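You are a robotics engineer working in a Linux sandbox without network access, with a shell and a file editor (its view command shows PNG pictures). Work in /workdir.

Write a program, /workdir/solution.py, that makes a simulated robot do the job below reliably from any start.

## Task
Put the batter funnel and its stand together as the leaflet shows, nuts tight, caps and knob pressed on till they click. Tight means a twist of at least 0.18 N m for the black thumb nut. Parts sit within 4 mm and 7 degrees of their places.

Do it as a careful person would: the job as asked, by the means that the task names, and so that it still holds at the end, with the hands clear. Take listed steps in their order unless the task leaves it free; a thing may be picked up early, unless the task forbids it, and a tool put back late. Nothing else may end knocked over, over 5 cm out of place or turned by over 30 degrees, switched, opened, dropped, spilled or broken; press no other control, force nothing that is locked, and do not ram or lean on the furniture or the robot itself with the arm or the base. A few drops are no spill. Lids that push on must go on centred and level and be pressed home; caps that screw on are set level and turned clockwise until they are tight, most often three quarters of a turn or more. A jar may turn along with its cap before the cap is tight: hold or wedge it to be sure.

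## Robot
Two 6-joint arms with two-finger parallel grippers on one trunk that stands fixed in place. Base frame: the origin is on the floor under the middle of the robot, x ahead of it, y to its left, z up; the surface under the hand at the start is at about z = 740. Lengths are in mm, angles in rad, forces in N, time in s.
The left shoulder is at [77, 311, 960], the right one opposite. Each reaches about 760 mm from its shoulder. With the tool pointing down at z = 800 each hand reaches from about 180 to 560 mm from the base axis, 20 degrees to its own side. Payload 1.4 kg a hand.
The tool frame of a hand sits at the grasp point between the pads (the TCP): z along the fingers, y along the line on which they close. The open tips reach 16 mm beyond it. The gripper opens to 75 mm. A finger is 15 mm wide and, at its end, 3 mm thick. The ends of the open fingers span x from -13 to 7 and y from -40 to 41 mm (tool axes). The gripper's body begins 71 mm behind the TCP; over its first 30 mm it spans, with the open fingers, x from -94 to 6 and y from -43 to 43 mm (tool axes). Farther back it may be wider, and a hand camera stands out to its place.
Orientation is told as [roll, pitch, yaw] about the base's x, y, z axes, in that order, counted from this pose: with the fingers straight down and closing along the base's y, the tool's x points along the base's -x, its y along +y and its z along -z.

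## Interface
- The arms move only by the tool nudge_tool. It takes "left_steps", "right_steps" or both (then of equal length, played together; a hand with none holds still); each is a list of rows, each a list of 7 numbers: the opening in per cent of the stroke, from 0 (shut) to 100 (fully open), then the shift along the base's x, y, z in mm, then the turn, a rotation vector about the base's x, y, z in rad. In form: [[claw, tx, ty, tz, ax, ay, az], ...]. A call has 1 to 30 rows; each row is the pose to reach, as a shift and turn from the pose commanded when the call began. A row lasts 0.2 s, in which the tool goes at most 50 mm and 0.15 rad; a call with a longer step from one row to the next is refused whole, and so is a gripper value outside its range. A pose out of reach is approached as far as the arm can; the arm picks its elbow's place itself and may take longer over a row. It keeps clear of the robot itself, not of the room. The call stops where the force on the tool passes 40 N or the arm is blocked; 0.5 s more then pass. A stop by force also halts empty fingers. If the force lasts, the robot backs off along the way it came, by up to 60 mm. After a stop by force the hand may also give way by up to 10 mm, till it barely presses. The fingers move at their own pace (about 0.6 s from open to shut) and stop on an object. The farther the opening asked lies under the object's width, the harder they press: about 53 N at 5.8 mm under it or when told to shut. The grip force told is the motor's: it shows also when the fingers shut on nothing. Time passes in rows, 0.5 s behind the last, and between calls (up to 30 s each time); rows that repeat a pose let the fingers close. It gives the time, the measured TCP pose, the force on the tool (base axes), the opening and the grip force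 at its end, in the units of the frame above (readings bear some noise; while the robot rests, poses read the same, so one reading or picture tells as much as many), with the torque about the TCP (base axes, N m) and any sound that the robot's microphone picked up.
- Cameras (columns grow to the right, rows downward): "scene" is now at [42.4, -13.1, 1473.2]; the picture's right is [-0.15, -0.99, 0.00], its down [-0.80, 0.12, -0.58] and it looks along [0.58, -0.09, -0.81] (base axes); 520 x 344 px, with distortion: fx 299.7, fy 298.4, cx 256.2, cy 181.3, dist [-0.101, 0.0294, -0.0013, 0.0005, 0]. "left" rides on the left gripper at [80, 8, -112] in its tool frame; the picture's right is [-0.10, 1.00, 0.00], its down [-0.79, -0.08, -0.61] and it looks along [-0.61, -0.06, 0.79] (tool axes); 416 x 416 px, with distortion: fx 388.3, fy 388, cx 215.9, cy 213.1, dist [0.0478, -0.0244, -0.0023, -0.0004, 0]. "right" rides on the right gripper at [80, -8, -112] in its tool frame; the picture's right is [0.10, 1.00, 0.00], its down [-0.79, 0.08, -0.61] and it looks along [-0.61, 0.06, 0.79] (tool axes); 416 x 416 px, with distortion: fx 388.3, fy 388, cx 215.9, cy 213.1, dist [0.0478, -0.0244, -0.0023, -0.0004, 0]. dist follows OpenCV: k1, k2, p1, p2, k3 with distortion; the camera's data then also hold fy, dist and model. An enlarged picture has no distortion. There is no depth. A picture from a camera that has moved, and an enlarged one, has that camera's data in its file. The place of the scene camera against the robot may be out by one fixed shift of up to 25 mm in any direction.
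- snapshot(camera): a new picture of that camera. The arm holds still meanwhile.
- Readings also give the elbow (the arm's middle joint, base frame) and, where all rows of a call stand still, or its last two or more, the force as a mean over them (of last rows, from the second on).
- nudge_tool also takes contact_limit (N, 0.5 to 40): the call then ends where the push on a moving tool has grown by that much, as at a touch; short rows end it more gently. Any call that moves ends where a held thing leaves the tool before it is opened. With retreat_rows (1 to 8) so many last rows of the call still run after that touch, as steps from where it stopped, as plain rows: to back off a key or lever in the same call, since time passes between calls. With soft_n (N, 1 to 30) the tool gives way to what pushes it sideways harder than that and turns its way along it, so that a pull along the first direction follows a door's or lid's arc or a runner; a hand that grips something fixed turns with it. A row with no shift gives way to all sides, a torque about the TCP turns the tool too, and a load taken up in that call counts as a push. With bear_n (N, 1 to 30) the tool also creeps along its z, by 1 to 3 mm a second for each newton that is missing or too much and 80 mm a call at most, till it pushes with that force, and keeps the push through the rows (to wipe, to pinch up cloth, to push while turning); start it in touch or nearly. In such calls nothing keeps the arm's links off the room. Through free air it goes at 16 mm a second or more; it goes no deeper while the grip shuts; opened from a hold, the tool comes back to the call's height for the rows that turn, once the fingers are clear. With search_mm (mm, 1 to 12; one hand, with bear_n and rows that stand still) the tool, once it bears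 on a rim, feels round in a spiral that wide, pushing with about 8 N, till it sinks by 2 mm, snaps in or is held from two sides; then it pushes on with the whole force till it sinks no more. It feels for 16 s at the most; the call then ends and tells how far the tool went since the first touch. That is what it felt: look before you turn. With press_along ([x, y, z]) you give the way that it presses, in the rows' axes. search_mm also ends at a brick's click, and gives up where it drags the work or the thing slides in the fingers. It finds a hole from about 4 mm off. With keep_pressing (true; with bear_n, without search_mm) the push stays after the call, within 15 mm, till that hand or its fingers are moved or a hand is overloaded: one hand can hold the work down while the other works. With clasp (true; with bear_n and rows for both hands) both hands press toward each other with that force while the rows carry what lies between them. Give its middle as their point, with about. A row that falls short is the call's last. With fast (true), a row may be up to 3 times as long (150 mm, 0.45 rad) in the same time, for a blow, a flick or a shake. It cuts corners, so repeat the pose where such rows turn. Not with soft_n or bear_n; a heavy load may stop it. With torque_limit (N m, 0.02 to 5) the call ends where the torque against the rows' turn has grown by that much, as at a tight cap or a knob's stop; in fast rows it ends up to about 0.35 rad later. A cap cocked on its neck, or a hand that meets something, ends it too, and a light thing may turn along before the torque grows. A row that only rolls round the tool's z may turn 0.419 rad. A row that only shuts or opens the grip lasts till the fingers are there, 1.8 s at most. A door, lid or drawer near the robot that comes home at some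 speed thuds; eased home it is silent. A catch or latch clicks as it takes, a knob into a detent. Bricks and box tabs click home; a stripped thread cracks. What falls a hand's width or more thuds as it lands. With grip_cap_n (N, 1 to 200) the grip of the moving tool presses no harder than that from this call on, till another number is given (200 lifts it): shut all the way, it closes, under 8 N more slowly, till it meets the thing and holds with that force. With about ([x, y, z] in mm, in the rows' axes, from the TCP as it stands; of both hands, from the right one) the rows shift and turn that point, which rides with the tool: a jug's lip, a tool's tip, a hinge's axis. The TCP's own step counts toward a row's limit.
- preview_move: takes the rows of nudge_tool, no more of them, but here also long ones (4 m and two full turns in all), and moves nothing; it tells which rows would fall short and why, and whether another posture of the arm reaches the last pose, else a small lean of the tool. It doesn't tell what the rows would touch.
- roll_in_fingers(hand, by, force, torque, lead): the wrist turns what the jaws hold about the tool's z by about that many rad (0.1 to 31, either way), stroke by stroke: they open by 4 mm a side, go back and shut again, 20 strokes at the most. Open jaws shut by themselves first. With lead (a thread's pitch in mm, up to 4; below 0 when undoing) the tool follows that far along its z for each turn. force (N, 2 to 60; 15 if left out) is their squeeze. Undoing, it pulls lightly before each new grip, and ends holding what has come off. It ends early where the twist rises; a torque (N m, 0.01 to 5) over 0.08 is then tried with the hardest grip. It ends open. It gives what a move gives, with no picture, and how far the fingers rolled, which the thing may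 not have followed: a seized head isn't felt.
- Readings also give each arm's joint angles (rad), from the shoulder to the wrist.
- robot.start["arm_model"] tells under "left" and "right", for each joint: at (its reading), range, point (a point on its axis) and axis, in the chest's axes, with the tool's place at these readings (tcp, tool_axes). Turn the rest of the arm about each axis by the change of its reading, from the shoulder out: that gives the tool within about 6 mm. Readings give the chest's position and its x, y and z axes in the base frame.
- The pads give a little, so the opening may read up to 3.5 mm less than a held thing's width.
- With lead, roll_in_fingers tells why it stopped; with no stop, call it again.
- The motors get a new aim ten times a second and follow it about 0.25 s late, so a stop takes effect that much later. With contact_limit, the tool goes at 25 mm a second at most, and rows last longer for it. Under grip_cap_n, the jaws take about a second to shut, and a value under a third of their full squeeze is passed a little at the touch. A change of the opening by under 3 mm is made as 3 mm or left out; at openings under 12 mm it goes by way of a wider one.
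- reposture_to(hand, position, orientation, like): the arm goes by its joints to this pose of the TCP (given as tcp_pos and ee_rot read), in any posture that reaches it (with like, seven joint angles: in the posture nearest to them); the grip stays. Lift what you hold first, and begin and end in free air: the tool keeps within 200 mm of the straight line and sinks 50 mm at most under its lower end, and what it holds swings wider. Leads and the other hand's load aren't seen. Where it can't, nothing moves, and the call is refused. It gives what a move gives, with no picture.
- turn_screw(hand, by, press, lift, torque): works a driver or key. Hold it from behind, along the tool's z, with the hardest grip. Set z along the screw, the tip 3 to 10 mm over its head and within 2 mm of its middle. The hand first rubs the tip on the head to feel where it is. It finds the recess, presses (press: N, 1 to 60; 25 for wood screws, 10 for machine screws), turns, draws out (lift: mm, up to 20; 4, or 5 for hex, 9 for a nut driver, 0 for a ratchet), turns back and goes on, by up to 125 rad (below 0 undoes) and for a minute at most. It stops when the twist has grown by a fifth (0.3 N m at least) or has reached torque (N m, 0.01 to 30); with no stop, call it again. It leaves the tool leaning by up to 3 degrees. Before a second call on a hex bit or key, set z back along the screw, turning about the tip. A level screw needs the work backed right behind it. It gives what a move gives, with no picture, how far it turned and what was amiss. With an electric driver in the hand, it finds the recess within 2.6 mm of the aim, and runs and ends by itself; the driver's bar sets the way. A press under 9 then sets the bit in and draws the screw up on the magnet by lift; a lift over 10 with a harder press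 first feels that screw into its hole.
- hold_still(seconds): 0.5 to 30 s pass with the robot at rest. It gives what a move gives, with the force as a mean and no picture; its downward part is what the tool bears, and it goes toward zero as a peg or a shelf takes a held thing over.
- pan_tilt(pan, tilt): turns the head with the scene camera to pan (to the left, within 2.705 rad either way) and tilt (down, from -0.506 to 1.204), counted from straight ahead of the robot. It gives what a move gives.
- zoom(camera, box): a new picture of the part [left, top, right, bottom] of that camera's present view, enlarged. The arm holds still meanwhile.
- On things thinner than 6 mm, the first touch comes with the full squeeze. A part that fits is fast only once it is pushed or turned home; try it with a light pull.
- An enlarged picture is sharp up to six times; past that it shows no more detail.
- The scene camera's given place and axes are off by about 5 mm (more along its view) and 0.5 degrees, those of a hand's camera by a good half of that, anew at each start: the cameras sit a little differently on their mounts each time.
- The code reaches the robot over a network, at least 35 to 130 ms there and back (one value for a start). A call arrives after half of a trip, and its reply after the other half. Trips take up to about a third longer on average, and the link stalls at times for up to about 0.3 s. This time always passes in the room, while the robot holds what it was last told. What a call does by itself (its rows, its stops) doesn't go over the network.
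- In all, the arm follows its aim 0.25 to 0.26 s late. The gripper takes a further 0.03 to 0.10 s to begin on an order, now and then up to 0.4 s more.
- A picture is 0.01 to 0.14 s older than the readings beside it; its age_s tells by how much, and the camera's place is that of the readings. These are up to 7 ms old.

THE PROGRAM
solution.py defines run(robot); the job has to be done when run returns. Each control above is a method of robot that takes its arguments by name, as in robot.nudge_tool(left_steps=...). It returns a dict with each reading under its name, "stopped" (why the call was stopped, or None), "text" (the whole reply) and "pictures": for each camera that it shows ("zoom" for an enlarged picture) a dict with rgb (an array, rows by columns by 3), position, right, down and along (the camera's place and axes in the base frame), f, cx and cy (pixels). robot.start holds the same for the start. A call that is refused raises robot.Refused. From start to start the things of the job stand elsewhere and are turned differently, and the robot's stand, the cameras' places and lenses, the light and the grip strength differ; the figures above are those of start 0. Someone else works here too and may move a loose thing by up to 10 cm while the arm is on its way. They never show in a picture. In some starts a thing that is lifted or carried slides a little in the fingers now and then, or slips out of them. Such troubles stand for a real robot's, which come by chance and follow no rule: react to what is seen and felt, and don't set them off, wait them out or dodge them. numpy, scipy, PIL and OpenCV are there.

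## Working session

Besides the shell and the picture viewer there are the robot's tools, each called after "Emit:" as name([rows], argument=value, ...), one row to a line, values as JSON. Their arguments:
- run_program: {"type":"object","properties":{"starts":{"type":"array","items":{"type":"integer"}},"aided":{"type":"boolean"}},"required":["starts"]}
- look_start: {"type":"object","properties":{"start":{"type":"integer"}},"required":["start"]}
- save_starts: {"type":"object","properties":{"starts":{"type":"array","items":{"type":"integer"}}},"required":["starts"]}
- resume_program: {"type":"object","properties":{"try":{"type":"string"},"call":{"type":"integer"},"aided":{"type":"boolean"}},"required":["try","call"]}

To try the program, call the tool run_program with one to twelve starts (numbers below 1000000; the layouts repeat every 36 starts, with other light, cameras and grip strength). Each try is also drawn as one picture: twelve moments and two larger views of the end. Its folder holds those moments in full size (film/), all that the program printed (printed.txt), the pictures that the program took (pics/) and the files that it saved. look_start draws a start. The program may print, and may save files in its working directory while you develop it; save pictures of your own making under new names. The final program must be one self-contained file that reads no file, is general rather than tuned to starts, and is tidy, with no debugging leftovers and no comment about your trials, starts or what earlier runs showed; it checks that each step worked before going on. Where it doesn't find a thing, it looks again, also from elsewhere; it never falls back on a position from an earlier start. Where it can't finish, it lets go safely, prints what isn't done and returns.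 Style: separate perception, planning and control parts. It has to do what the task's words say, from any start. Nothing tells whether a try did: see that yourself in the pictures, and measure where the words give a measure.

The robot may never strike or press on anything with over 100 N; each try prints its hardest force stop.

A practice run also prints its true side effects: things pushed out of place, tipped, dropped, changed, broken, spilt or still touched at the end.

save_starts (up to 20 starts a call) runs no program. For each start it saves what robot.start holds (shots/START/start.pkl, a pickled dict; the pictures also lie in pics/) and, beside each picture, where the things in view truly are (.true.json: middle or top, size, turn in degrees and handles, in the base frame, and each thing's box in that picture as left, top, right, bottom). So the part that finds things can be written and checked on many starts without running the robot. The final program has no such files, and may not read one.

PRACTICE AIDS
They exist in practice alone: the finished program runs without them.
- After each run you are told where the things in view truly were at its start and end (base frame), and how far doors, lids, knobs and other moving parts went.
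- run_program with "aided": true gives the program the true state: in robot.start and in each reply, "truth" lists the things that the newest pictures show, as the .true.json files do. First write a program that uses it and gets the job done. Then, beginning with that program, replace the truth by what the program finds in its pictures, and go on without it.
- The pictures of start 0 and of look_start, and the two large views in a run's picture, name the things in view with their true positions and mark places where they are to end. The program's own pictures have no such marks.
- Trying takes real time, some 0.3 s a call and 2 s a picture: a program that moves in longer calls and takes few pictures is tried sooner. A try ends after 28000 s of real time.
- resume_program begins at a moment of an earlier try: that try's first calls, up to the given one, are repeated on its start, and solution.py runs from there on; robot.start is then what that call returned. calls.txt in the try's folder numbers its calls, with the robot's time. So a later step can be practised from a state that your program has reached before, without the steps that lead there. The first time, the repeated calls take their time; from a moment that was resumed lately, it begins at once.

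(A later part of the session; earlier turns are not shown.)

Emit:
run_program(starts=[0,1,2,3,4,5,6,7,13,14,15,16])

```text
start 0: the program ran to its end; ended at 1531 s after 1174 calls; force stops 0; side effects: dropper knob is still touched; picture: runs/036_start0/film.png
truly, at the start (base frame, mm): stand leg middle [560.0, 355.0, 828.0], turned -90.0 degrees; stand leg middle [560.0, 297.0, 828.0], turned -90.0 degrees; stand leg middle [560.0, 239.0, 828.0], turned -90.0 degrees; drip cup middle [490.0, 120.0, 763.0], turned -157.0 degrees; narrow nozzle middle [533.0, -229.0, 763.0], turned 108.0 degrees; wide nozzle middle [362.0, -195.0, 763.0], turned 40.0 degrees; carrier ring middle [413.0, 280.0, 785.0], turned -90.0 degrees; steel batter funnel middle [503.0, -379.0, 815.0], turned 81.0 degrees; valve rod middle [550.0, -185.0, 832.0], turned -90.0 degrees; valve spring middle [472.0, -229.0, 765.0], turned -170.0 degrees; valve bridge middle [390.0, -340.0, 765.0], turned -90.0 degrees; leg cap middle [613.0, 283.0, 747.0], turned -24.0 degrees; leg cap middle [278.0, -149.0, 759.0], turned 98.0 degrees; leg cap middle [330.0, 128.0, 759.0], turned -122.0 degrees; black thumb nut middle [320.0, -300.0, 759.0], turned -90.0 degrees; black thumb nut middle [323.0, -413.0, 759.0], turned -42.0 degrees
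truly, at the end (base frame, mm): stand leg middle [382.0, -84.0, 842.0], turned -149.0 degrees; wide nozzle middle [338.0, -54.0, 777.0], turned 69.0 degrees; carrier ring middle [444.0, -30.0, 925.0], turned -90.0 degrees; steel batter funnel middle [434.0, -30.0, 866.0], turned 90.0 degrees; valve rod middle [434.0, -29.0, 885.0], turned -75.0 degrees; valve spring middle [435.0, -29.0, 916.0], turned -155.0 degrees; valve bridge middle [435.0, -29.0, 925.0], turned 90.0 degrees; leg cap middle [381.0, 24.0, 916.0], turned 75.0 degrees; leg cap middle [511.0, -29.0, 916.0], turned -157.0 degrees; black thumb nut middle [435.0, -106.0, 945.0], turned -45.0 degrees; black thumb nut middle [435.0, 46.0, 945.0], turned 33.0 degrees; valve knob middle [254.0, 44.0, 782.0], turned -85.0 degrees; enamel foot plate middle [423.0, -30.0, 771.0], turned -90.0 degrees; bamboo parts board middle [435.0, -30.0, 758.0], turned -90.0 degrees
knob: the fingers missed it
knob: the right arm has no free way
knob: the right arm has no free way
knob: this grip doesn't reach its place
knob: the right arm has no free way
knob: this grip doesn't reach its place
failed

start 1: the program ran to its end; ended at 1446 s after 1060 calls; force stops 0; side effects: none; picture: runs/036_start1/film.png
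truly, at the start (base frame, mm): stand leg middle [560.0, 305.0, 828.0], turned -90.0 degrees; stand leg middle [560.0, 247.0, 828.0], turned -90.0 degrees; stand leg middle [560.0, 189.0, 828.0], turned -90.0 degrees; drip cup middle [542.0, 86.0, 763.0], turned -11.0 degrees; narrow nozzle middle [366.0, -285.0, 763.0], turned 127.0 degrees; wide nozzle middle [279.0, -171.0, 763.0], turned -148.0 degrees; carrier ring middle [413.0, 230.0, 785.0], turned -90.0 degrees; steel batter funnel middle [507.0, -479.0, 815.0], turned -90.0 degrees; valve rod middle [550.0, -235.0, 832.0], turned -90.0 degrees; valve spring middle [310.0, -279.0, 765.0], turned -24.0 degrees; valve bridge middle [398.0, -456.0, 760.0], turned 88.0 degrees; leg cap middle [241.0, -99.0, 747.0], turned 104.0 degrees; leg cap middle [231.0, 122.0, 749.0], turned 108.0 degrees; leg cap middle [475.0, 76.0, 759.0], turned 70.0 degrees; black thumb nut middle [320.0, -350.0, 759.0], turned -90.0 degrees; black thumb nut middle [336.0, -481.0, 759.0], turned 104.0 degrees
truly, at the end (base frame, mm): stand leg middle [372.0, -124.0, 842.0], turned -150.0 degrees; stand leg middle [377.0, -17.0, 842.0], turned -129.0 degrees; drip cup middle [429.0, -73.0, 777.0], turned -26.0 degrees; narrow nozzle middle [331.0, -44.0, 777.0], turned 155.0 degrees; wide nozzle middle [329.0, -93.0, 777.0], turned -165.0 degrees; carrier ring middle [437.0, -73.0, 925.0], turned -93.0 degrees; steel batter funnel middle [428.0, -73.0, 866.0], turned -93.0 degrees; valve rod middle [428.0, -73.0, 885.0], turned -78.0 degrees; valve spring middle [428.0, -73.0, 916.0], turned -12.0 degrees; valve bridge middle [428.0, -72.0, 925.0], turned -93.0 degrees; leg cap middle [372.0, -124.0, 916.0], turned 109.0 degrees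; leg cap middle [377.0, -17.0, 918.0], turned 2.0 degrees; leg cap middle [505.0, -77.0, 916.0], turned 105.0 degrees; black thumb nut middle [424.0, -149.0, 945.0], turned 5.0 degrees; black thumb nut middle [432.0, 3.0, 945.0], turned 151.0 degrees; valve knob middle [428.0, -73.0, 965.0], turned 36.0 degrees
done

start 2: the program ran to its end; ended at 1433 s after 1048 calls; force stops 0; side effects: none; picture: runs/036_start2/film.png
truly, at the start (base frame, mm): stand leg middle [610.0, 455.0, 828.0], turned -90.0 degrees; stand leg middle [610.0, 397.0, 828.0], turned -90.0 degrees; stand leg middle [610.0, 339.0, 828.0], turned -90.0 degrees; drip cup middle [617.0, 256.0, 763.0], turned -105.0 degrees; narrow nozzle middle [426.0, -101.0, 763.0], turned -95.0 degrees; wide nozzle middle [511.0, -120.0, 763.0], turned -138.0 degrees; carrier ring middle [463.0, 380.0, 785.0], turned -90.0 degrees; steel batter funnel middle [555.0, -240.0, 815.0], turned -90.0 degrees; valve rod middle [600.0, -85.0, 832.0], turned -90.0 degrees; valve spring middle [339.0, 31.0, 765.0], turned 74.0 degrees; valve bridge middle [440.0, -240.0, 765.0], turned -90.0 degrees; leg cap middle [338.0, 314.0, 759.0], turned 26.0 degrees; leg cap middle [479.0, 265.0, 759.0], turned -17.0 degrees; leg cap middle [328.0, 371.0, 759.0], turned 28.0 degrees; black thumb nut middle [370.0, -200.0, 759.0], turned -90.0 degrees; black thumb nut middle [486.0, -372.0, 753.0], turned 0.0 degrees
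truly, at the end (base frame, mm): stand leg middle [432.0, 16.0, 842.0], turned -137.0 degrees; stand leg middle [561.0, 71.0, 842.0], turned -141.0 degrees; stand leg middle [431.0, 124.0, 842.0], turned -129.0 degrees; drip cup middle [486.0, 69.0, 777.0], turned -135.0 degrees; narrow nozzle middle [388.0, 94.0, 777.0], turned -81.0 degrees; wide nozzle middle [387.0, 47.0, 777.0], turned -48.0 degrees; carrier ring middle [494.0, 70.0, 925.0], turned -90.0 degrees; steel batter funnel middle [484.0, 71.0, 866.0], turned -90.0 degrees; valve rod middle [484.0, 71.0, 885.0], turned -61.0 degrees; valve bridge middle [485.0, 71.0, 925.0], turned -90.0 degrees; leg cap middle [431.0, 124.0, 916.0], turned 6.0 degrees; leg cap middle [561.0, 71.0, 916.0], turned -37.0 degrees; leg cap middle [432.0, 16.0, 916.0], turned -19.0 degrees; black thumb nut middle [485.0, 146.0, 945.0], turned -68.0 degrees; black thumb nut middle [485.0, -6.0, 945.0], turned 5.0 degrees; valve knob middle [484.0, 71.0, 965.0], turned -155.0 degrees
done

start 3: the program ran to its end; ended at 1615 s after 1213 calls; force stops 0; side effects: none; picture: runs/036_start3/film.png
truly, at the start (base frame, mm): stand leg middle [610.0, 347.0, 828.0], turned -90.0 degrees; stand leg middle [610.0, 289.0, 828.0], turned -90.0 degrees; drip cup middle [314.0, 63.0, 760.0], turned 77.0 degrees; narrow nozzle middle [429.0, 214.0, 763.0], turned -149.0 degrees; wide nozzle middle [328.0, -140.0, 763.0], turned -172.0 degrees; carrier ring middle [463.0, 330.0, 785.0], turned -90.0 degrees; valve rod middle [600.0, -135.0, 832.0], turned -90.0 degrees; valve spring middle [664.0, -184.0, 746.0], turned -83.0 degrees; valve bridge middle [440.0, -290.0, 765.0], turned -90.0 degrees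; leg cap middle [639.0, 191.0, 759.0], turned 12.0 degrees; leg cap middle [331.0, 306.0, 759.0], turned -75.0 degrees; leg cap middle [338.0, -76.0, 759.0], turned -148.0 degrees; black thumb nut middle [370.0, -250.0, 759.0], turned -90.0 degrees; black thumb nut middle [394.0, -336.0, 759.0], turned -136.0 degrees; valve knob middle [408.0, -171.0, 763.0], turned -109.0 degrees; enamel foot plate middle [473.0, 20.0, 771.0], turned -90.0 degrees
truly, at the end (base frame, mm): stand leg middle [435.0, -33.0, 842.0], turned -129.0 degrees; stand leg middle [437.0, 74.0, 842.0], turned -125.0 degrees; drip cup middle [489.0, 19.0, 777.0], turned 45.0 degrees; narrow nozzle middle [392.0, 46.0, 777.0], turned 179.0 degrees; wide nozzle middle [391.0, -2.0, 777.0], turned -158.0 degrees; carrier ring middle [498.0, 19.0, 925.0], turned -91.0 degrees; steel batter funnel middle [489.0, 19.0, 866.0], turned -92.0 degrees; valve rod middle [490.0, 19.0, 885.0], turned -77.0 degrees; valve bridge middle [489.0, 19.0, 925.0], turned 88.0 degrees; leg cap middle [565.0, 18.0, 916.0], turned -5.0 degrees; leg cap middle [435.0, -33.0, 916.0], turned -84.0 degrees; leg cap middle [437.0, 74.0, 916.0], turned -130.0 degrees; black thumb nut middle [492.0, 95.0, 945.0], turned -97.0 degrees; black thumb nut middle [488.0, -57.0, 945.0], turned -139.0 degrees; valve knob middle [490.0, 19.0, 965.0], turned -81.0 degrees
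spring: it doesn't sit right
left thumb nut: stopped in row 24 (left hand): the held thing left the tool; the commanded pose is now the measured one
done

start 4: the program ran to its end; ended at 620 s after 593 calls; force stops 0; side effects: none; picture: runs/036_start4/film.png
truly, at the start (base frame, mm): stand leg middle [560.0, 247.0, 828.0], turned -90.0 degrees; stand leg middle [560.0, 189.0, 828.0], turned -90.0 degrees; drip cup middle [570.0, 113.0, 763.0], turned -167.0 degrees; narrow nozzle middle [454.0, -247.0, 763.0], turned 129.0 degrees; wide nozzle middle [340.0, -342.0, 763.0], turned -13.0 degrees; carrier ring middle [413.0, 230.0, 785.0], turned -90.0 degrees; steel batter funnel middle [505.0, -390.0, 815.0], turned -90.0 degrees; valve rod middle [550.0, -235.0, 832.0], turned -90.0 degrees; valve spring middle [279.0, -284.0, 765.0], turned -40.0 degrees; valve bridge middle [390.0, -390.0, 765.0], turned -90.0 degrees; leg cap middle [282.0, 30.0, 759.0], turned 177.0 degrees; leg cap middle [249.0, 189.0, 747.0], turned 61.0 degrees; leg cap middle [262.0, -125.0, 749.0], turned -97.0 degrees; black thumb nut middle [287.0, -347.0, 759.0], turned -117.0 degrees; black thumb nut middle [304.0, -439.0, 759.0], turned -23.0 degrees; valve knob middle [252.0, -208.0, 753.0], turned 120.0 degrees
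truly, at the end (base frame, mm): stand leg middle [509.0, -77.0, 842.0], turned -136.0 degrees; stand leg middle [379.0, -132.0, 842.0], turned -150.0 degrees; drip cup middle [432.0, -77.0, 777.0], turned -151.0 degrees; narrow nozzle middle [334.0, -54.0, 777.0], turned 159.0 degrees; wide nozzle middle [335.0, -102.0, 777.0], turned 16.0 degrees; carrier ring middle [441.0, -77.0, 925.0], turned -90.0 degrees; steel batter funnel middle [505.0, -390.0, 815.0], turned -90.0 degrees; valve rod middle [550.0, -235.0, 832.0], turned -90.0 degrees; valve spring middle [279.0, -284.0, 765.0], turned -40.0 degrees; valve bridge middle [390.0, -390.0, 765.0], turned -90.0 degrees; leg cap middle [509.0, -77.0, 916.0], turned 147.0 degrees; leg cap middle [265.0, -114.0, 749.0], turned -92.0 degrees; black thumb nut middle [287.0, -347.0, 759.0], turned -117.0 degrees; black thumb nut middle [304.0, -439.0, 759.0], turned -23.0 degrees; valve knob middle [252.0, -208.0, 753.0], turned 120.0 degrees; enamel foot plate middle [420.0, -77.0, 771.0], turned -90.0 degrees
cap on the right leg: the fingers missed it
cap on the right leg: no hand can bring it to its place
cap on the right leg: no hand can bring it to its place
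cap on the right leg: no hand can bring it to its place
cap on the right leg: no hand can bring it to its place
cap on the right leg: no hand can bring it to its place
failed

start 5: the program ran to its end; ended at 1731 s after 1373 calls; force stops 0; side effects: none; picture: runs/036_start5/film.png
truly, at the start (base frame, mm): stand leg middle [660.0, 297.0, 828.0], turned -90.0 degrees; stand leg middle [660.0, 239.0, 828.0], turned -90.0 degrees; drip cup middle [369.0, 210.0, 761.0], turned 59.0 degrees; narrow nozzle middle [386.0, -22.0, 763.0], turned -10.0 degrees; wide nozzle middle [342.0, -227.0, 750.0], turned -101.0 degrees; carrier ring middle [513.0, 280.0, 785.0], turned -90.0 degrees; steel batter funnel middle [638.0, -353.0, 815.0], turned -69.0 degrees; valve rod middle [650.0, -185.0, 832.0], turned -90.0 degrees; valve spring middle [434.0, -232.0, 765.0], turned -90.0 degrees; valve bridge middle [466.0, -417.0, 760.0], turned 104.0 degrees; leg cap middle [602.0, 119.0, 759.0], turned 118.0 degrees; leg cap middle [379.0, 49.0, 759.0], turned -168.0 degrees; leg cap middle [533.0, -193.0, 759.0], turned 175.0 degrees; black thumb nut middle [420.0, -300.0, 759.0], turned -90.0 degrees; black thumb nut middle [385.0, -365.0, 759.0], turned 57.0 degrees; valve knob middle [607.0, -185.0, 763.0], turned -110.0 degrees
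truly, at the end (base frame, mm): stand leg middle [481.0, 24.0, 842.0], turned -124.0 degrees; stand leg middle [481.0, -84.0, 842.0], turned -137.0 degrees; drip cup middle [536.0, -30.0, 777.0], turned 40.0 degrees; narrow nozzle middle [437.0, -6.0, 777.0], turned -7.0 degrees; wide nozzle middle [437.0, -55.0, 777.0], turned 172.0 degrees; carrier ring middle [544.0, -30.0, 925.0], turned -90.0 degrees; steel batter funnel middle [535.0, -29.0, 866.0], turned -90.0 degrees; valve rod middle [536.0, -29.0, 885.0], turned -75.0 degrees; valve spring middle [536.0, -29.0, 916.0], turned -96.0 degrees; valve bridge middle [535.0, -30.0, 925.0], turned -90.0 degrees; leg cap middle [481.0, 23.0, 916.0], turned 98.0 degrees; leg cap middle [481.0, -84.0, 916.0], turned -172.0 degrees; black thumb nut middle [535.0, 46.0, 945.0], turned -86.0 degrees; black thumb nut middle [535.0, -106.0, 945.0], turned 53.0 degrees; valve knob middle [536.0, -29.0, 965.0], turned -94.0 degrees
drip cup: this grip doesn't reach its place
drip cup: this grip doesn't reach its place
bridge: no hand can bring it to its place
bridge: no hand can bring it to its place
done

start 6: the program ran to its end; ended at 462 s after 475 calls; force stops 0; side effects: dropper cap is still touched; picture: runs/036_start6/film.png
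truly, at the start (base frame, mm): stand leg middle [560.0, 239.0, 828.0], turned -90.0 degrees; drip cup middle [505.0, 140.0, 763.0], turned -90.0 degrees; narrow nozzle middle [320.0, -175.0, 763.0], turned -90.0 degrees; wide nozzle middle [353.0, -221.0, 763.0], turned -176.0 degrees; carrier ring middle [413.0, 280.0, 785.0], turned -90.0 degrees; steel batter funnel middle [500.0, -390.0, 815.0], turned 79.0 degrees; valve rod middle [550.0, -185.0, 832.0], turned -90.0 degrees; valve spring middle [261.0, -419.0, 746.0], turned -94.0 degrees; valve bridge middle [390.0, -340.0, 765.0], turned -90.0 degrees; leg cap middle [261.0, 42.0, 749.0], turned 88.0 degrees; leg cap middle [239.0, 209.0, 747.0], turned -157.0 degrees; leg cap middle [593.0, 122.0, 759.0], turned -62.0 degrees; black thumb nut middle [320.0, -300.0, 759.0], turned -90.0 degrees; black thumb nut middle [282.0, -384.0, 759.0], turned 9.0 degrees; valve knob middle [279.0, -128.0, 763.0], turned -19.0 degrees; enamel foot plate middle [422.0, -30.0, 771.0], turned -90.0 degrees
truly, at the end (base frame, mm): stand leg middle [381.0, 24.0, 842.0], turned -135.0 degrees; stand leg middle [511.0, -30.0, 842.0], turned -120.0 degrees; stand leg middle [381.0, -84.0, 842.0], turned -119.0 degrees; drip cup middle [434.0, -31.0, 777.0], turned -119.0 degrees; carrier ring middle [443.0, -31.0, 925.0], turned -90.0 degrees; steel batter funnel middle [500.0, -390.0, 815.0], turned 79.0 degrees; valve rod middle [550.0, -185.0, 832.0], turned -90.0 degrees; valve spring middle [261.0, -419.0, 746.0], turned -94.0 degrees; valve bridge middle [390.0, -340.0, 765.0], turned -90.0 degrees; leg cap middle [261.0, 42.0, 749.0], turned 88.0 degrees; leg cap middle [241.0, 214.0, 781.0], turned -156.0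 degrees; leg cap middle [511.0, -30.0, 916.0], turned -76.0 degrees; black thumb nut middle [282.0, -384.0, 759.0], turned 9.0 degrees; enamel foot plate middle [423.0, -30.0, 771.0], turned -90.0 degrees; bamboo parts board middle [435.0, -30.0, 758.0], turned -90.0 degrees
cap on the left leg: there is no room to set it down
cap on the left leg: this grip doesn't reach its place
cap on the left leg: there is no room to set it down
cap on the left leg: this grip doesn't reach its place
cap on the left leg: there is no room to set it down
cap on the left leg: this grip doesn't reach its place
failed

start 7: the program ran to its end; ended at 704 s after 644 calls; force stops 0; side effects: dropper spring is still touched; picture: runs/036_start7/film.png
truly, at the start (base frame, mm): stand leg middle [510.0, 405.0, 828.0], turned -90.0 degrees; stand leg middle [510.0, 347.0, 828.0], turned -90.0 degrees; stand leg middle [510.0, 289.0, 828.0], turned -90.0 degrees; drip cup middle [516.0, 178.0, 763.0], turned -159.0 degrees; narrow nozzle middle [433.0, -176.0, 763.0], turned 152.0 degrees; wide nozzle middle [235.0, 127.0, 763.0], turned 18.0 degrees; carrier ring middle [363.0, 330.0, 785.0], turned -90.0 degrees; steel batter funnel middle [482.0, -310.0, 815.0], turned 97.0 degrees; valve rod middle [500.0, -135.0, 832.0], turned -90.0 degrees; valve spring middle [564.0, -125.0, 746.0], turned -91.0 degrees; valve bridge middle [340.0, -290.0, 765.0], turned -90.0 degrees; leg cap middle [418.0, 175.0, 759.0], turned -36.0 degrees; leg cap middle [472.0, 296.0, 759.0], turned 8.0 degrees; leg cap middle [558.0, 430.0, 749.0], turned -89.0 degrees; black thumb nut middle [270.0, -250.0, 759.0], turned -90.0 degrees; black thumb nut middle [266.0, -392.0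, 759.0], turned 42.0 degrees
truly, at the end (base frame, mm): stand leg middle [331.0, -34.0, 842.0], turned -149.0 degrees; stand leg middle [331.0, 74.0, 842.0], turned -135.0 degrees; drip cup middle [385.0, 20.0, 777.0], turned 170.0 degrees; narrow nozzle middle [287.0, 44.0, 777.0], turned -179.0 degrees; wide nozzle middle [288.0, -4.0, 777.0], turned 33.0 degrees; carrier ring middle [394.0, 20.0, 925.0], turned -90.0 degrees; steel batter funnel middle [385.0, 19.0, 866.0], turned 89.0 degrees; valve rod middle [385.0, 19.0, 885.0], turned -60.0 degrees; valve spring middle [563.0, -127.0, 774.0], turned -94.0 degrees; valve bridge middle [340.0, -290.0, 765.0], turned -90.0 degrees; leg cap middle [461.0, 20.0, 916.0], turned -53.0 degrees; leg cap middle [331.0, 73.0, 916.0], turned -36.0 degrees; leg cap middle [331.0, -34.0, 916.0], turned -58.0 degrees; black thumb nut middle [270.0, -250.0, 759.0], turned -90.0 degrees; valve knob middle [208.0, -142.0, 753.0], turned 100.0 degrees; batter funnel leaflet middle [680.0, -94.0, 873.0], turned -93.0 degrees
spring: the right arm has no free way
spring: this grip doesn't reach its place
spring: the right arm has no free way
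spring: this grip doesn't reach its place
spring: the right arm has no free way
spring: this grip doesn't reach its place
failed

start 13: the program ran to its end; ended at 1395 s after 1065 calls; force stops 0; side effects: none; picture: runs/036_start13/film.png
truly, at the start (base frame, mm): stand leg middle [560.0, 347.0, 828.0], turned -90.0 degrees; stand leg middle [560.0, 289.0, 828.0], turned -90.0 degrees; drip cup middle [287.0, 300.0, 763.0], turned 82.0 degrees; narrow nozzle middle [362.0, 197.0, 763.0], turned 5.0 degrees; wide nozzle middle [278.0, 0.0, 763.0], turned -15.0 degrees; carrier ring middle [413.0, 330.0, 785.0], turned -90.0 degrees; steel batter funnel middle [493.0, -332.0, 815.0], turned -97.0 degrees; valve rod middle [550.0, -135.0, 832.0], turned -90.0 degrees; valve bridge middle [390.0, -290.0, 765.0], turned -90.0 degrees; leg cap middle [265.0, 145.0, 747.0], turned -96.0 degrees; leg cap middle [580.0, 193.0, 759.0], turned -110.0 degrees; leg cap middle [282.0, 40.0, 759.0], turned 117.0 degrees; black thumb nut middle [301.0, -385.0, 759.0], turned -106.0 degrees; valve knob middle [464.0, -175.0, 763.0], turned 163.0 degrees; enamel foot plate middle [422.0, 20.0, 771.0], turned -90.0 degrees; bamboo parts board middle [435.0, 20.0, 758.0], turned -90.0 degrees
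truly, at the end (base frame, mm): stand leg middle [381.0, -34.0, 842.0], turned -147.0 degrees; stand leg middle [381.0, 74.0, 842.0], turned -127.0 degrees; drip cup middle [435.0, 19.0, 777.0], turned -7.0 degrees; narrow nozzle middle [337.0, 44.0, 777.0], turned -11.0 degrees; wide nozzle middle [338.0, -4.0, 777.0], turned -45.0 degrees; carrier ring middle [443.0, 20.0, 925.0], turned -90.0 degrees; steel batter funnel middle [434.0, 21.0, 866.0], turned -90.0 degrees; valve rod middle [434.0, 21.0, 885.0], turned -60.0 degrees; valve bridge middle [434.0, 21.0, 925.0], turned -90.0 degrees; leg cap middle [382.0, -34.0, 916.0], turned 41.0 degrees; leg cap middle [511.0, 21.0, 916.0], turned -143.0 degrees; leg cap middle [381.0, 74.0, 916.0], turned 138.0 degrees; black thumb nut middle [435.0, -56.0, 945.0], turned -152.0 degrees; black thumb nut middle [435.0, 96.0, 945.0], turned -28.0 degrees; valve knob middle [434.0, 21.0, 965.0], turned 179.0 degrees; dish towel middle [631.0, 598.0, 769.0], its own corners [[731.0, 522.0, 741.0], [593.0, 596.0, 741.0], [479.0, 584.0, 747.0], [730.0, 590.0, 786.0]], 16% lying open
cap on the right leg: this grip doesn't reach its place
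cap on the right leg: this grip doesn't reach its place
done

start 14: the program ran to its end; ended at 1514 s after 1229 calls; force stops 0; side effects: none; picture: runs/036_start14/film.png
truly, at the start (base frame, mm): stand leg middle [610.0, 405.0, 828.0], turned -90.0 degrees; stand leg middle [610.0, 347.0, 828.0], turned -90.0 degrees; stand leg middle [610.0, 289.0, 828.0], turned -90.0 degrees; drip cup middle [512.0, 190.0, 763.0], turned 117.0 degrees; narrow nozzle middle [288.0, 103.0, 749.0], turned -146.0 degrees; wide nozzle middle [462.0, -167.0, 763.0], turned -1.0 degrees; carrier ring middle [463.0, 330.0, 785.0], turned -90.0 degrees; valve spring middle [405.0, -158.0, 765.0], turned -179.0 degrees; valve bridge middle [440.0, -290.0, 765.0], turned -90.0 degrees; leg cap middle [360.0, 205.0, 759.0], turned 44.0 degrees; leg cap middle [313.0, 209.0, 747.0], turned 78.0 degrees; leg cap middle [336.0, 305.0, 759.0], turned 30.0 degrees; black thumb nut middle [370.0, -250.0, 759.0], turned -90.0 degrees; black thumb nut middle [365.0, -402.0, 759.0], turned 39.0 degrees; valve knob middle [298.0, 65.0, 753.0], turned -101.0 degrees; enamel foot plate middle [472.0, 20.0, 771.0], turned -90.0 degrees
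truly, at the end (base frame, mm): stand leg middle [431.0, 74.0, 842.0], turned -133.0 degrees; stand leg middle [431.0, -34.0, 842.0], turned -120.0 degrees; drip cup middle [485.0, 20.0, 777.0], turned 102.0 degrees; narrow nozzle middle [387.0, 44.0, 777.0], turned 174.0 degrees; wide nozzle middle [386.0, -5.0, 777.0], turned 22.0 degrees; carrier ring middle [493.0, 20.0, 925.0], turned -90.0 degrees; steel batter funnel middle [484.0, 20.0, 866.0], turned 90.0 degrees; valve rod middle [484.0, 20.0, 885.0], turned -73.0 degrees; valve spring middle [483.0, 21.0, 916.0], turned -173.0 degrees; valve bridge middle [484.0, 20.0, 925.0], turned -90.0 degrees; leg cap middle [560.0, 19.0, 916.0], turned 47.0 degrees; leg cap middle [431.0, -34.0, 916.0], turned -41.0 degrees; leg cap middle [430.0, 74.0, 916.0], turned 2.0 degrees; black thumb nut middle [485.0, 96.0, 945.0], turned -83.0 degrees; black thumb nut middle [484.0, -56.0, 945.0], turned 59.0 degrees; valve knob middle [484.0, 20.0, 965.0], turned 156.0 degrees
left thumb nut: it doesn't go in
done

start 15: the program ran to its end; ended at 349 s after 321 calls; force stops 0; side effects: dropper nozzle is still touched; picture: runs/036_start15/film.png
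truly, at the start (base frame, mm): stand leg middle [510.0, 255.0, 828.0], turned -90.0 degrees; stand leg middle [510.0, 197.0, 828.0], turned -90.0 degrees; stand leg middle [510.0, 139.0, 828.0], turned -90.0 degrees; drip cup middle [490.0, 72.0, 763.0], turned 17.0 degrees; narrow nozzle middle [190.0, -440.0, 749.0], turned 48.0 degrees; wide nozzle middle [190.0, -108.0, 749.0], turned -99.0 degrees; carrier ring middle [363.0, 180.0, 785.0], turned -90.0 degrees; steel batter funnel middle [500.0, -452.0, 815.0], turned -42.0 degrees; valve rod middle [500.0, -285.0, 832.0], turned -90.0 degrees; valve spring middle [196.0, -222.0, 746.0], turned 71.0 degrees; valve bridge middle [340.0, -440.0, 765.0], turned -90.0 degrees; leg cap middle [243.0, -76.0, 759.0], turned 83.0 degrees; leg cap middle [248.0, 145.0, 759.0], turned -39.0 degrees; black thumb nut middle [285.0, -402.0, 759.0], turned -84.0 degrees; black thumb nut middle [291.0, -558.0, 759.0], turned -64.0 degrees; valve knob middle [454.0, -304.0, 763.0], turned 133.0 degrees
truly, at the end (base frame, mm): stand leg middle [510.0, 197.0, 828.0], turned -90.0 degrees; stand leg middle [510.0, 139.0, 828.0], turned -90.0 degrees; narrow nozzle middle [286.0, 54.0, 796.0], turned -88.0 degrees; wide nozzle middle [287.0, -155.0, 777.0], turned 7.0 degrees; carrier ring middle [364.0, 180.0, 785.0], turned -90.0 degrees; steel batter funnel middle [500.0, -452.0, 815.0], turned -42.0 degrees; valve rod middle [500.0, -285.0, 832.0], turned -90.0 degrees; valve spring middle [196.0, -222.0, 746.0], turned 71.0 degrees; valve bridge middle [340.0, -440.0, 765.0], turned -90.0 degrees; leg cap middle [243.0, -76.0, 759.0], turned 83.0 degrees; leg cap middle [248.0, 145.0, 759.0], turned -39.0 degrees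; black thumb nut middle [285.0, -402.0, 759.0], turned -84.0 degrees; black thumb nut middle [291.0, -558.0, 759.0], turned -64.0 degrees; valve knob middle [454.0, -304.0, 763.0], turned 133.0 degrees; enamel foot plate middle [373.0, -130.0, 771.0], turned -90.0 degrees; bamboo parts board middle [385.0, -130.0, 758.0], turned -90.0 degrees
narrow nozzle: there is no room to set it down
narrow nozzle: this grip doesn't reach its place
narrow nozzle: there is no room to set it down
narrow nozzle: this grip doesn't reach its place
narrow nozzle: there is no room to set it down
narrow nozzle: this grip doesn't reach its place
failed

start 16: the program ran to its end; ended at 1525 s after 1167 calls; force stops 0; side effects: none; picture: runs/036_start16/film.png
truly, at the start (base frame, mm): stand leg middle [560.0, 355.0, 828.0], turned -90.0 degrees; stand leg middle [560.0, 297.0, 828.0], turned -90.0 degrees; stand leg middle [560.0, 239.0, 828.0], turned -90.0 degrees; drip cup middle [553.0, 125.0, 763.0], turned 139.0 degrees; narrow nozzle middle [236.0, -15.0, 749.0], turned -17.0 degrees; wide nozzle middle [290.0, -243.0, 763.0], turned -162.0 degrees; carrier ring middle [413.0, 280.0, 785.0], turned -90.0 degrees; steel batter funnel middle [517.0, -400.0, 815.0], turned -127.0 degrees; valve rod middle [550.0, -185.0, 832.0], turned -90.0 degrees; valve bridge middle [390.0, -340.0, 765.0], turned -90.0 degrees; leg cap middle [608.0, 242.0, 749.0], turned 93.0 degrees; leg cap middle [283.0, -174.0, 759.0], turned -122.0 degrees; leg cap middle [263.0, 10.0, 749.0], turned -112.0 degrees; black thumb nut middle [320.0, -300.0, 759.0], turned -90.0 degrees; black thumb nut middle [328.0, -411.0, 759.0], turned 127.0 degrees; valve knob middle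 [346.0, -214.0, 763.0], turned 140.0 degrees
truly, at the end (base frame, mm): stand leg middle [381.0, 24.0, 842.0], turned -140.0 degrees; stand leg middle [381.0, -84.0, 842.0], turned -140.0 degrees; drip cup middle [434.0, -30.0, 777.0], turned 110.0 degrees; narrow nozzle middle [337.0, -5.0, 777.0], turned 84.0 degrees; wide nozzle middle [336.0, -54.0, 777.0], turned -133.0 degrees; carrier ring middle [443.0, -30.0, 925.0], turned -90.0 degrees; steel batter funnel middle [434.0, -29.0, 866.0], turned -90.0 degrees; valve rod middle [434.0, -29.0, 885.0], turned -75.0 degrees; valve spring middle [435.0, -28.0, 916.0], turned -172.0 degrees; valve bridge middle [434.0, -29.0, 925.0], turned 90.0 degrees; leg cap middle [381.0, 24.0, 916.0], turned -31.0 degrees; leg cap middle [511.0, -30.0, 916.0], turned -159.0 degrees; leg cap middle [381.0, -84.0, 916.0], turned -26.0 degrees; black thumb nut middle [435.0, -106.0, 945.0], turned -97.0 degrees; black thumb nut middle [435.0, 46.0, 945.0], turned -179.0 degrees; valve knob middle [434.0, -29.0, 965.0], turned 154.0 degrees
narrow nozzle: it doesn't sit right
funnel: it doesn't sit right
done
```

```bash
cd /workdir; for s in 0 4 6 7 15; do echo "--- $s"; grep -E "=====|TROUBLE|plan|grip|STOPPED|TEXT|CHECKPOINT|ident .* [lr] " runs/036_start$s/log.txt | grep -v "^    " | tail -22 | head -16 | cut -c1-175; done
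```

```text
--- 0
[1134 1466s] TEXT right hand out of reach, approached as far as the arm can: row 1 (row 1: the arm would meet the robot's body; short by 10.0 mm and 0.017 rad)
[1135 1467s] TEXT right hand out of reach, approached as far as the arm can: row 1 (row 1: the arm would meet the robot's body; short by 11.0 mm and 0.017 rad)
[1136 1468s] TEXT right hand out of reach, approached as far as the arm can: row 1 (row 1: the arm would meet the robot's body; short by 10.0 mm and 0.017 rad)
[1137 1469s] TEXT right hand out of reach, approached as far as the arm can: row 1 (row 1: the arm would meet the robot's body; short by 10.0 mm and 0.017 rad)
[1138 1469s] TEXT right hand out of reach, approached as far as the arm can: row 1 (row 1: the arm would meet the robot's body; short by 10.0 mm and 0.017 rad)
[1141 1471s] TEXT right hand out of reach, approached as far as the arm can: row 1 (row 1: the arm would meet the robot's body; short by 4.0 mm and 0.0 rad)
[1142 1472s] TEXT right hand out of reach, approached as far as the arm can: row 1 (row 1: the arm would meet the robot's body; short by 4.0 mm and 0.0 rad)
[1143 1473s] TEXT right hand out of reach, approached as far as the arm can: row 1 (row 1: the arm would meet the robot's body; short by 4.0 mm and 0.0 rad)
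[1144 1474s] TEXT right hand out of reach, approached as far as the arm can: row 1 (row 1: the arm would meet the robot's body; short by 4.0 mm and 0.0 rad)
[1145 1474s] TEXT right hand out of reach, approached as far as the arm can: row 1 (row 1: the arm would meet the robot's body; short by 5.0 mm and 0.017 rad)
[1146 1475s] TEXT right hand out of reach, approached as far as the arm can: row 1 (row 1: the arm would meet the robot's body; short by 9.0 mm and 0.035 rad)
[1147 1476s] TEXT right hand out of reach, approached as far as the arm can: row 1 (row 1: the arm would meet the robot's body; short by 13.0 mm and 0.017 rad)
[1148 1478s] grip 0.0 40.4
[1151 1481s] TROUBLE knob the fingers missed it
[1155 1483s] plan knob right 16.73 19.0 14.0 1.0 False [-183.1   76.1  755.9] 89.0
[1157 1486s] ident 382 r knob OK [-181.4   75.9  755.7] [nob 85 e0.77 c0.96 g4.24 m1.015e+04] [nob 90 e0.81 c0.97 g4.26 m9270]
--- 4
[464 452s] ident 203 l cap OK [-59.6 180.4 761.4] [cap 86 e0.78 c0.89 g2.73 m4089] [cap 89 e0.77 c0.87 g2.75 m3332]
[473 460s] grip 17.0 51.8
[491 481s] STOPPED stopped in row 9 (left hand): the arm was blocked (hand on something outside); the commanded pose is now the measured one
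[491 481s] TEXT left hand out of reach, approached as far as the arm can: row 8 (row 8: the arm would meet the robot's body; short by 24.0 mm and 0.087 rad) | heard: snap, pop
[493 484s] TEXT heard: snap
[494 487s] CHECKPOINT 9 real 853 cpu 68
[494 487s] ===== cap on the right leg
[502 503s] ident 217 r cap OK [-173.5  -44.7  748.8] [cap 85 e0.94 c0.84 g4.72 m4753] [cap 90 e0.60 c0.84 g4.35 m3766]
[507 503s] plan rescue cap right 0.75 14.0 [-174.7  -45.8  748.5]
[510 520s] ident 223 r cap OK [-174.   -45.   749.8] [cap 84 e0.79 c0.85 g5.33 m4984] [cap 88 e0.78 c0.86 g5.26 m4453]
[518 528s] grip 0.0 39.9
[521 532s] TROUBLE cap on the right leg the fingers missed it
[530 539s] ident 230 r cap OK [-172.4  -34.7  748.9] [cap 89 e0.92 c0.57 g2.74 m3301] [cap 1 e0.60 c0.57 g2.06 m2312]
[535 539s] TROUBLE cap on the right leg no hand can bring it to its place
[545 561s] ident 241 r cap OK [-170.8  -33.9  748.7] [cap 84 e0.95 c0.86 g4.42 m4686] [cap 89 e0.63 c0.86 g4.10 m3729]
[550 561s] TROUBLE cap on the right leg no hand can bring it to its place
--- 6
[357 343s] CHECKPOINT 6 real 686 cpu 70
[357 343s] ===== carrier ring
[362 343s] plan carrier ring left 7.22 31.0 14.0 1.0 True [-23.7 309.6 785.2] 1.0
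[364 349s] ident 173 l carrier ring OK [-21.4 310.9 787. ] [ing 0 e0.94 c0.72 g0.08 m1.757e+05]
[376 360s] grip 11.5 54.6
[400 381s] CHECKPOINT 7 real 735 cpu 74
[400 381s] ===== cap on the far leg
[407 381s] plan cap left 9.46 40.0 14.0 1.0 True [159.3 152.3 758.8] 0.0
[409 386s] ident 191 l cap OK [158.9 153.9 758.5] [cap 2 e0.98 c0.97 g3.89 m4514] [cap 90 e0.78 c0.97 g3.44 m3783]
[415 394s] grip 17.1 55.4
[439 421s] TEXT heard: snap
[442 428s] CHECKPOINT 8 real 810 cpu 78
[442 428s] ===== cap on the left leg
[448 428s] plan cap right 19.92 40.0 14.0 1.0 False [-198.3  237.2  746.8] 180.0
[451 442s] ident 206 r cap OK [-198.5  239.   751. ] [cap 178 e0.81 c0.73 g4.35 m4741] [cap 90 e0.70 c0.76 g4.08 m3818]
[463 453s] grip 15.7 55.1
--- 7
[533 562s] TEXT heard: snap
[536 569s] CHECKPOINT 10 real 960 cpu 82
[536 569s] ===== funnel
[540 569s] plan funnel right 6.65 30.0 14.0 1.0 True [  96.5 -329.5  815.3] 0.0
[542 574s] ident 237 r funnel OK [  96.9 -332.9  815.4] [nel 1 e0.79 c0.33 g0.45 m0.8257]
[550 582s] grip 3.4 56.8
[576 612s] CHECKPOINT 11 real 1030 cpu 84
[576 612s] ===== valve rod
[579 612s] plan valve rod right 6.15 40.0 14.0 1.0 True [ 114.4 -154.7  833.2] 0.0
[581 615s] ident 251 r valve rod OK [ 115.6 -156.   832.2] [rod 0 e0.95 c1.00 g0.28 m0.9875]
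[589 624s] grip 6.0 29.0
[615 649s] CHECKPOINT 12 real 1089 cpu 86
[615 649s] ===== spring
[618 649s] plan spring right 21.07 43.0 14.0 1.0 False [ 173.4 -145.2  746.9] 87.0
[621 660s] ident 265 r spring OK [ 184.3 -145.8  746.5] [ing 90 e0.72 c0.54 g1.26 m5362] [ing 0 e0.61 c0.30 g0.14 m2467]
[632 678s] grip 12.0 18.6
--- 15
[171 210s] ident 93 r wide nozzle OK [-99.4 179.8 763.3] [zle 1 e0.99 c0.97 g2.47 m7610] [zle 113 e0.55 c0.91 g1.99 m3881]
[185 222s] grip 19.5 28.1
[210 246s] CHECKPOINT 1 real 510 cpu 75
[210 246s] ===== narrow nozzle
[219 246s] plan narrow nozzle right 27.98 17.0 7.0 1.0 False [-193.  -312.3  749.9] 113.0
[221 254s] ident 113 r narrow nozzle OK [-196.6 -313.8  750.1] [zle 115 e0.85 c0.97 g2.92 m6407] [zle 89 e0.56 c0.87 g2.60 m4330]
[232 264s] grip 19.8 28.9
[251 276s] plan narrow nozzle right 27.26 3.0 14.0 1.0 False [-100.  -180.   761.8] 113.0
[253 285s] ident 126 r narrow nozzle OK [ -99.  -179.9  761.4] [zle 110 e0.77 c0.97 g3.42 m6845] [zle 179 e0.57 c0.94 g2.55 m4873]
[267 298s] grip 19.8 29.4
[288 317s] plan narrow nozzle left 20.63 30.0 14.0 1.0 False [-101.8  181.6  761.8] 110.0
[291 328s] ident 139 l narrow nozzle OK [-104.7  181.5  763.3] [zle 89 e0.89 c0.96 g3.17 m6990] [zle 90 e0.62 c0.90 g2.62 m4695]
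[300 328s] plan narrow nozzle left 19.05 28.0 14.0 1.0 False [-103.3  181.5  763.3] 88.0
[302 333s] ident 149 l narrow nozzle OK [-103.5  181.   765. ] [zle 87 e0.98 c0.96 g3.19 m7594] [zle 89 e0.66 c0.90 g2.83 m4959]
[310 341s] grip 19.8 28.1
[312 342s] TROUBLE narrow nozzle there is no room to set it down
```

```bash
cd /workdir; for s in 1 2 3 5 13 14 16; do echo "--- $s"; grep -E "TROUBLE|STOPPED|TEXT|MEND|press " runs/036_start$s/log.txt | grep -v "torque" | cut -c1-130; done
```

```text
--- 1
[443 444s] press 17 False [-4.0, -1.6, -2.2]
[444 444s] TEXT heard: snap
[444 447s] press 26 True [-1.6, -0.3, 0.5]
[479 482s] press 17 False [-1.0, 0.3, 0.3]
[480 486s] press 26 False [-2.4, 2.8, 0.0]
[481 486s] STOPPED stopped in row 10 (left hand): the arm was blocked (hand on something outside); the commanded pose is now the m
[481 486s] TEXT heard: pop
[481 488s] press 32 False [-1.3, 1.3, 2.3]
[482 488s] TEXT heard: snap
[547 571s] press 17 False [0.8, 0.2, 0.4]
[548 571s] STOPPED stopped in row 10 (left hand): the arm was blocked; the commanded pose is now the measured one
[548 571s] TEXT heard: snap
[548 574s] press 26 True [-3.2, 5.7, 6.6]
[1050 1428s] press 17 False [-3.0, -1.5, -1.5]
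[1051 1428s] TEXT heard: snap
[1051 1431s] press 26 True [-2.8, -1.2, -0.4]
--- 2
[416 426s] press 17 False [2.1, -0.6, 0.7]
[417 426s] TEXT heard: snap
[417 429s] press 26 True [-0.4, 0.1, -1.4]
[450 462s] press 17 False [-2.5, 1.1, 0.1]
[451 462s] TEXT heard: snap
[451 464s] press 26 True [3.7, -1.5, 0.2]
[490 510s] press 17 False [-0.9, 0.2, 0.9]
[491 510s] TEXT heard: snap
[491 513s] press 26 True [0.7, -0.9, 0.6]
[994 1351s] TEXT heard: pop
[995 1363s] TEXT heard: snap
[1000 1368s] TEXT heard: pop
[1001 1372s] TEXT heard: snap
[1038 1415s] press 17 False [-5.2, 2.8, -3.8]
[1039 1415s] TEXT heard: snap
[1039 1418s] press 26 True [-3.8, 2.1, -0.5]
--- 3
[500 471s] press 17 False [5.1, -1.2, 2.7]
[501 471s] TEXT heard: snap
[501 474s] press 26 True [-6.4, 3.7, -2.5]
[543 519s] press 17 False [-1.7, 1.1, 0.1]
[544 519s] TEXT heard: snap
[544 521s] press 26 True [-2.0, 0.0, -2.0]
[591 569s] TEXT heard: snap
[591 572s] press 17 True [4.3, -3.3, -0.2]
[752 759s] TROUBLE spring it doesn't sit right
[967 1158s] STOPPED stopped in row 24 (left hand): the held thing left the tool; the commanded pose is now the measured one
[967 1158s] TEXT heard: pop, pop
[967 1168s] TROUBLE left thumb nut stopped in row 24 (left hand): the held thing left the tool; the commanded pose is now the meas
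[970 1169s] TEXT heard: snap, snap
[989 1205s] TEXT heard: pop, pop
[990 1214s] TEXT heard: snap, snap
[1161 1534s] TEXT heard: pop, pop
[1162 1545s] TEXT heard: snap, snap
[1167 1550s] TEXT heard: pop, pop
[1168 1555s] TEXT heard: snap, snap
[1203 1597s] press 17 False [-2.3, 2.0, 0.8]
[1204 1597s] TEXT heard: snap
[1204 1600s] press 26 True [0.8, -0.8, -1.7]
--- 5
[248 250s] TROUBLE drip cup this grip doesn't reach its place
[250 252s] TROUBLE drip cup this grip doesn't reach its place
[616 587s] TEXT heard: snap
[616 590s] press 17 True [0.9, 0.4, 0.0]
[656 632s] TEXT heard: snap
[656 635s] press 17 True [-0.1, -0.1, 1.4]
[694 678s] press 17 False [-1.1, -0.9, 1.2]
[695 678s] TEXT heard: snap
[695 680s] press 26 True [0.1, -0.2, 1.0]
[843 836s] TROUBLE bridge no hand can bring it to its place
[859 854s] TROUBLE bridge no hand can bring it to its place
[1363 1712s] press 17 False [2.4, 1.1, 0.3]
[1364 1712s] TEXT heard: snap
[1364 1715s] press 26 True [0.9, 1.3, -0.5]
--- 13
[56 66s] TEXT left hand out of reach, approached as far as the arm can: row 7 (row 7: the arm would meet the robot's body; short b
[411 398s] press 17 False [-6.8, 4.7, -2.8]
[412 398s] TEXT heard: snap
[412 401s] press 26 True [-0.8, 2.2, -1.8]
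[449 436s] TEXT heard: snap
[449 438s] press 17 True [-3.8, 2.2, -2.0]
[484 471s] TROUBLE cap on the right leg this grip doesn't reach its place
[486 473s] TROUBLE cap on the right leg this grip doesn't reach its place
[542 541s] press 17 False [-1.9, 2.4, 0.4]
[543 541s] TEXT heard: snap
[543 544s] press 26 True [-1.5, 1.0, 0.5]
[1055 1377s] press 17 False [-3.1, -3.3, -2.2]
[1056 1377s] TEXT heard: snap
[1056 1380s] press 26 True [2.3, 1.3, 0.1]
--- 14
[486 455s] TEXT heard: snap
[486 458s] press 17 True [-4.2, 1.4, -0.5]
[530 499s] press 17 False [-1.5, 1.3, -0.5]
[531 499s] TEXT heard: snap
[531 501s] press 26 True [-0.9, 1.6, 0.8]
[576 553s] TEXT heard: snap
[576 556s] press 17 True [2.5, -0.9, -1.8]
[835 798s] TROUBLE left thumb nut it doesn't go in
[1219 1495s] press 17 False [-1.0, -1.0, -0.8]
[1220 1495s] STOPPED stopped in row 11 (right hand): the arm was blocked; the commanded pose is now the measured one
[1220 1495s] TEXT heard: snap, pop
[1220 1498s] press 26 True [-2.3, -1.4, 2.9]
[1221 1498s] TEXT heard: snap
--- 16
[68 92s] TEXT right hand out of reach, approached as far as the arm can: row 7 (row 7: the arm would meet the robot's body; short 
[222 232s] TROUBLE narrow nozzle it doesn't sit right
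[487 478s] TEXT heard: snap
[487 481s] press 17 True [4.8, 2.4, 3.0]
[561 556s] TEXT heard: snap
[561 560s] press 17 True [-0.2, -0.9, -1.8]
[626 653s] press 17 False [-0.7, 0.2, -0.8]
[627 653s] STOPPED stopped in row 10 (left hand): the arm was blocked; the commanded pose is now the measured one
[627 653s] TEXT heard: snap
[627 655s] press 26 True [-1.8, 3.2, 2.4]
[671 702s] TROUBLE funnel it doesn't sit right
[1157 1508s] press 17 False [2.7, 1.7, 3.2]
[1158 1508s] TEXT heard: snap
[1158 1511s] press 26 True [-0.8, -1.3, -1.8]
```

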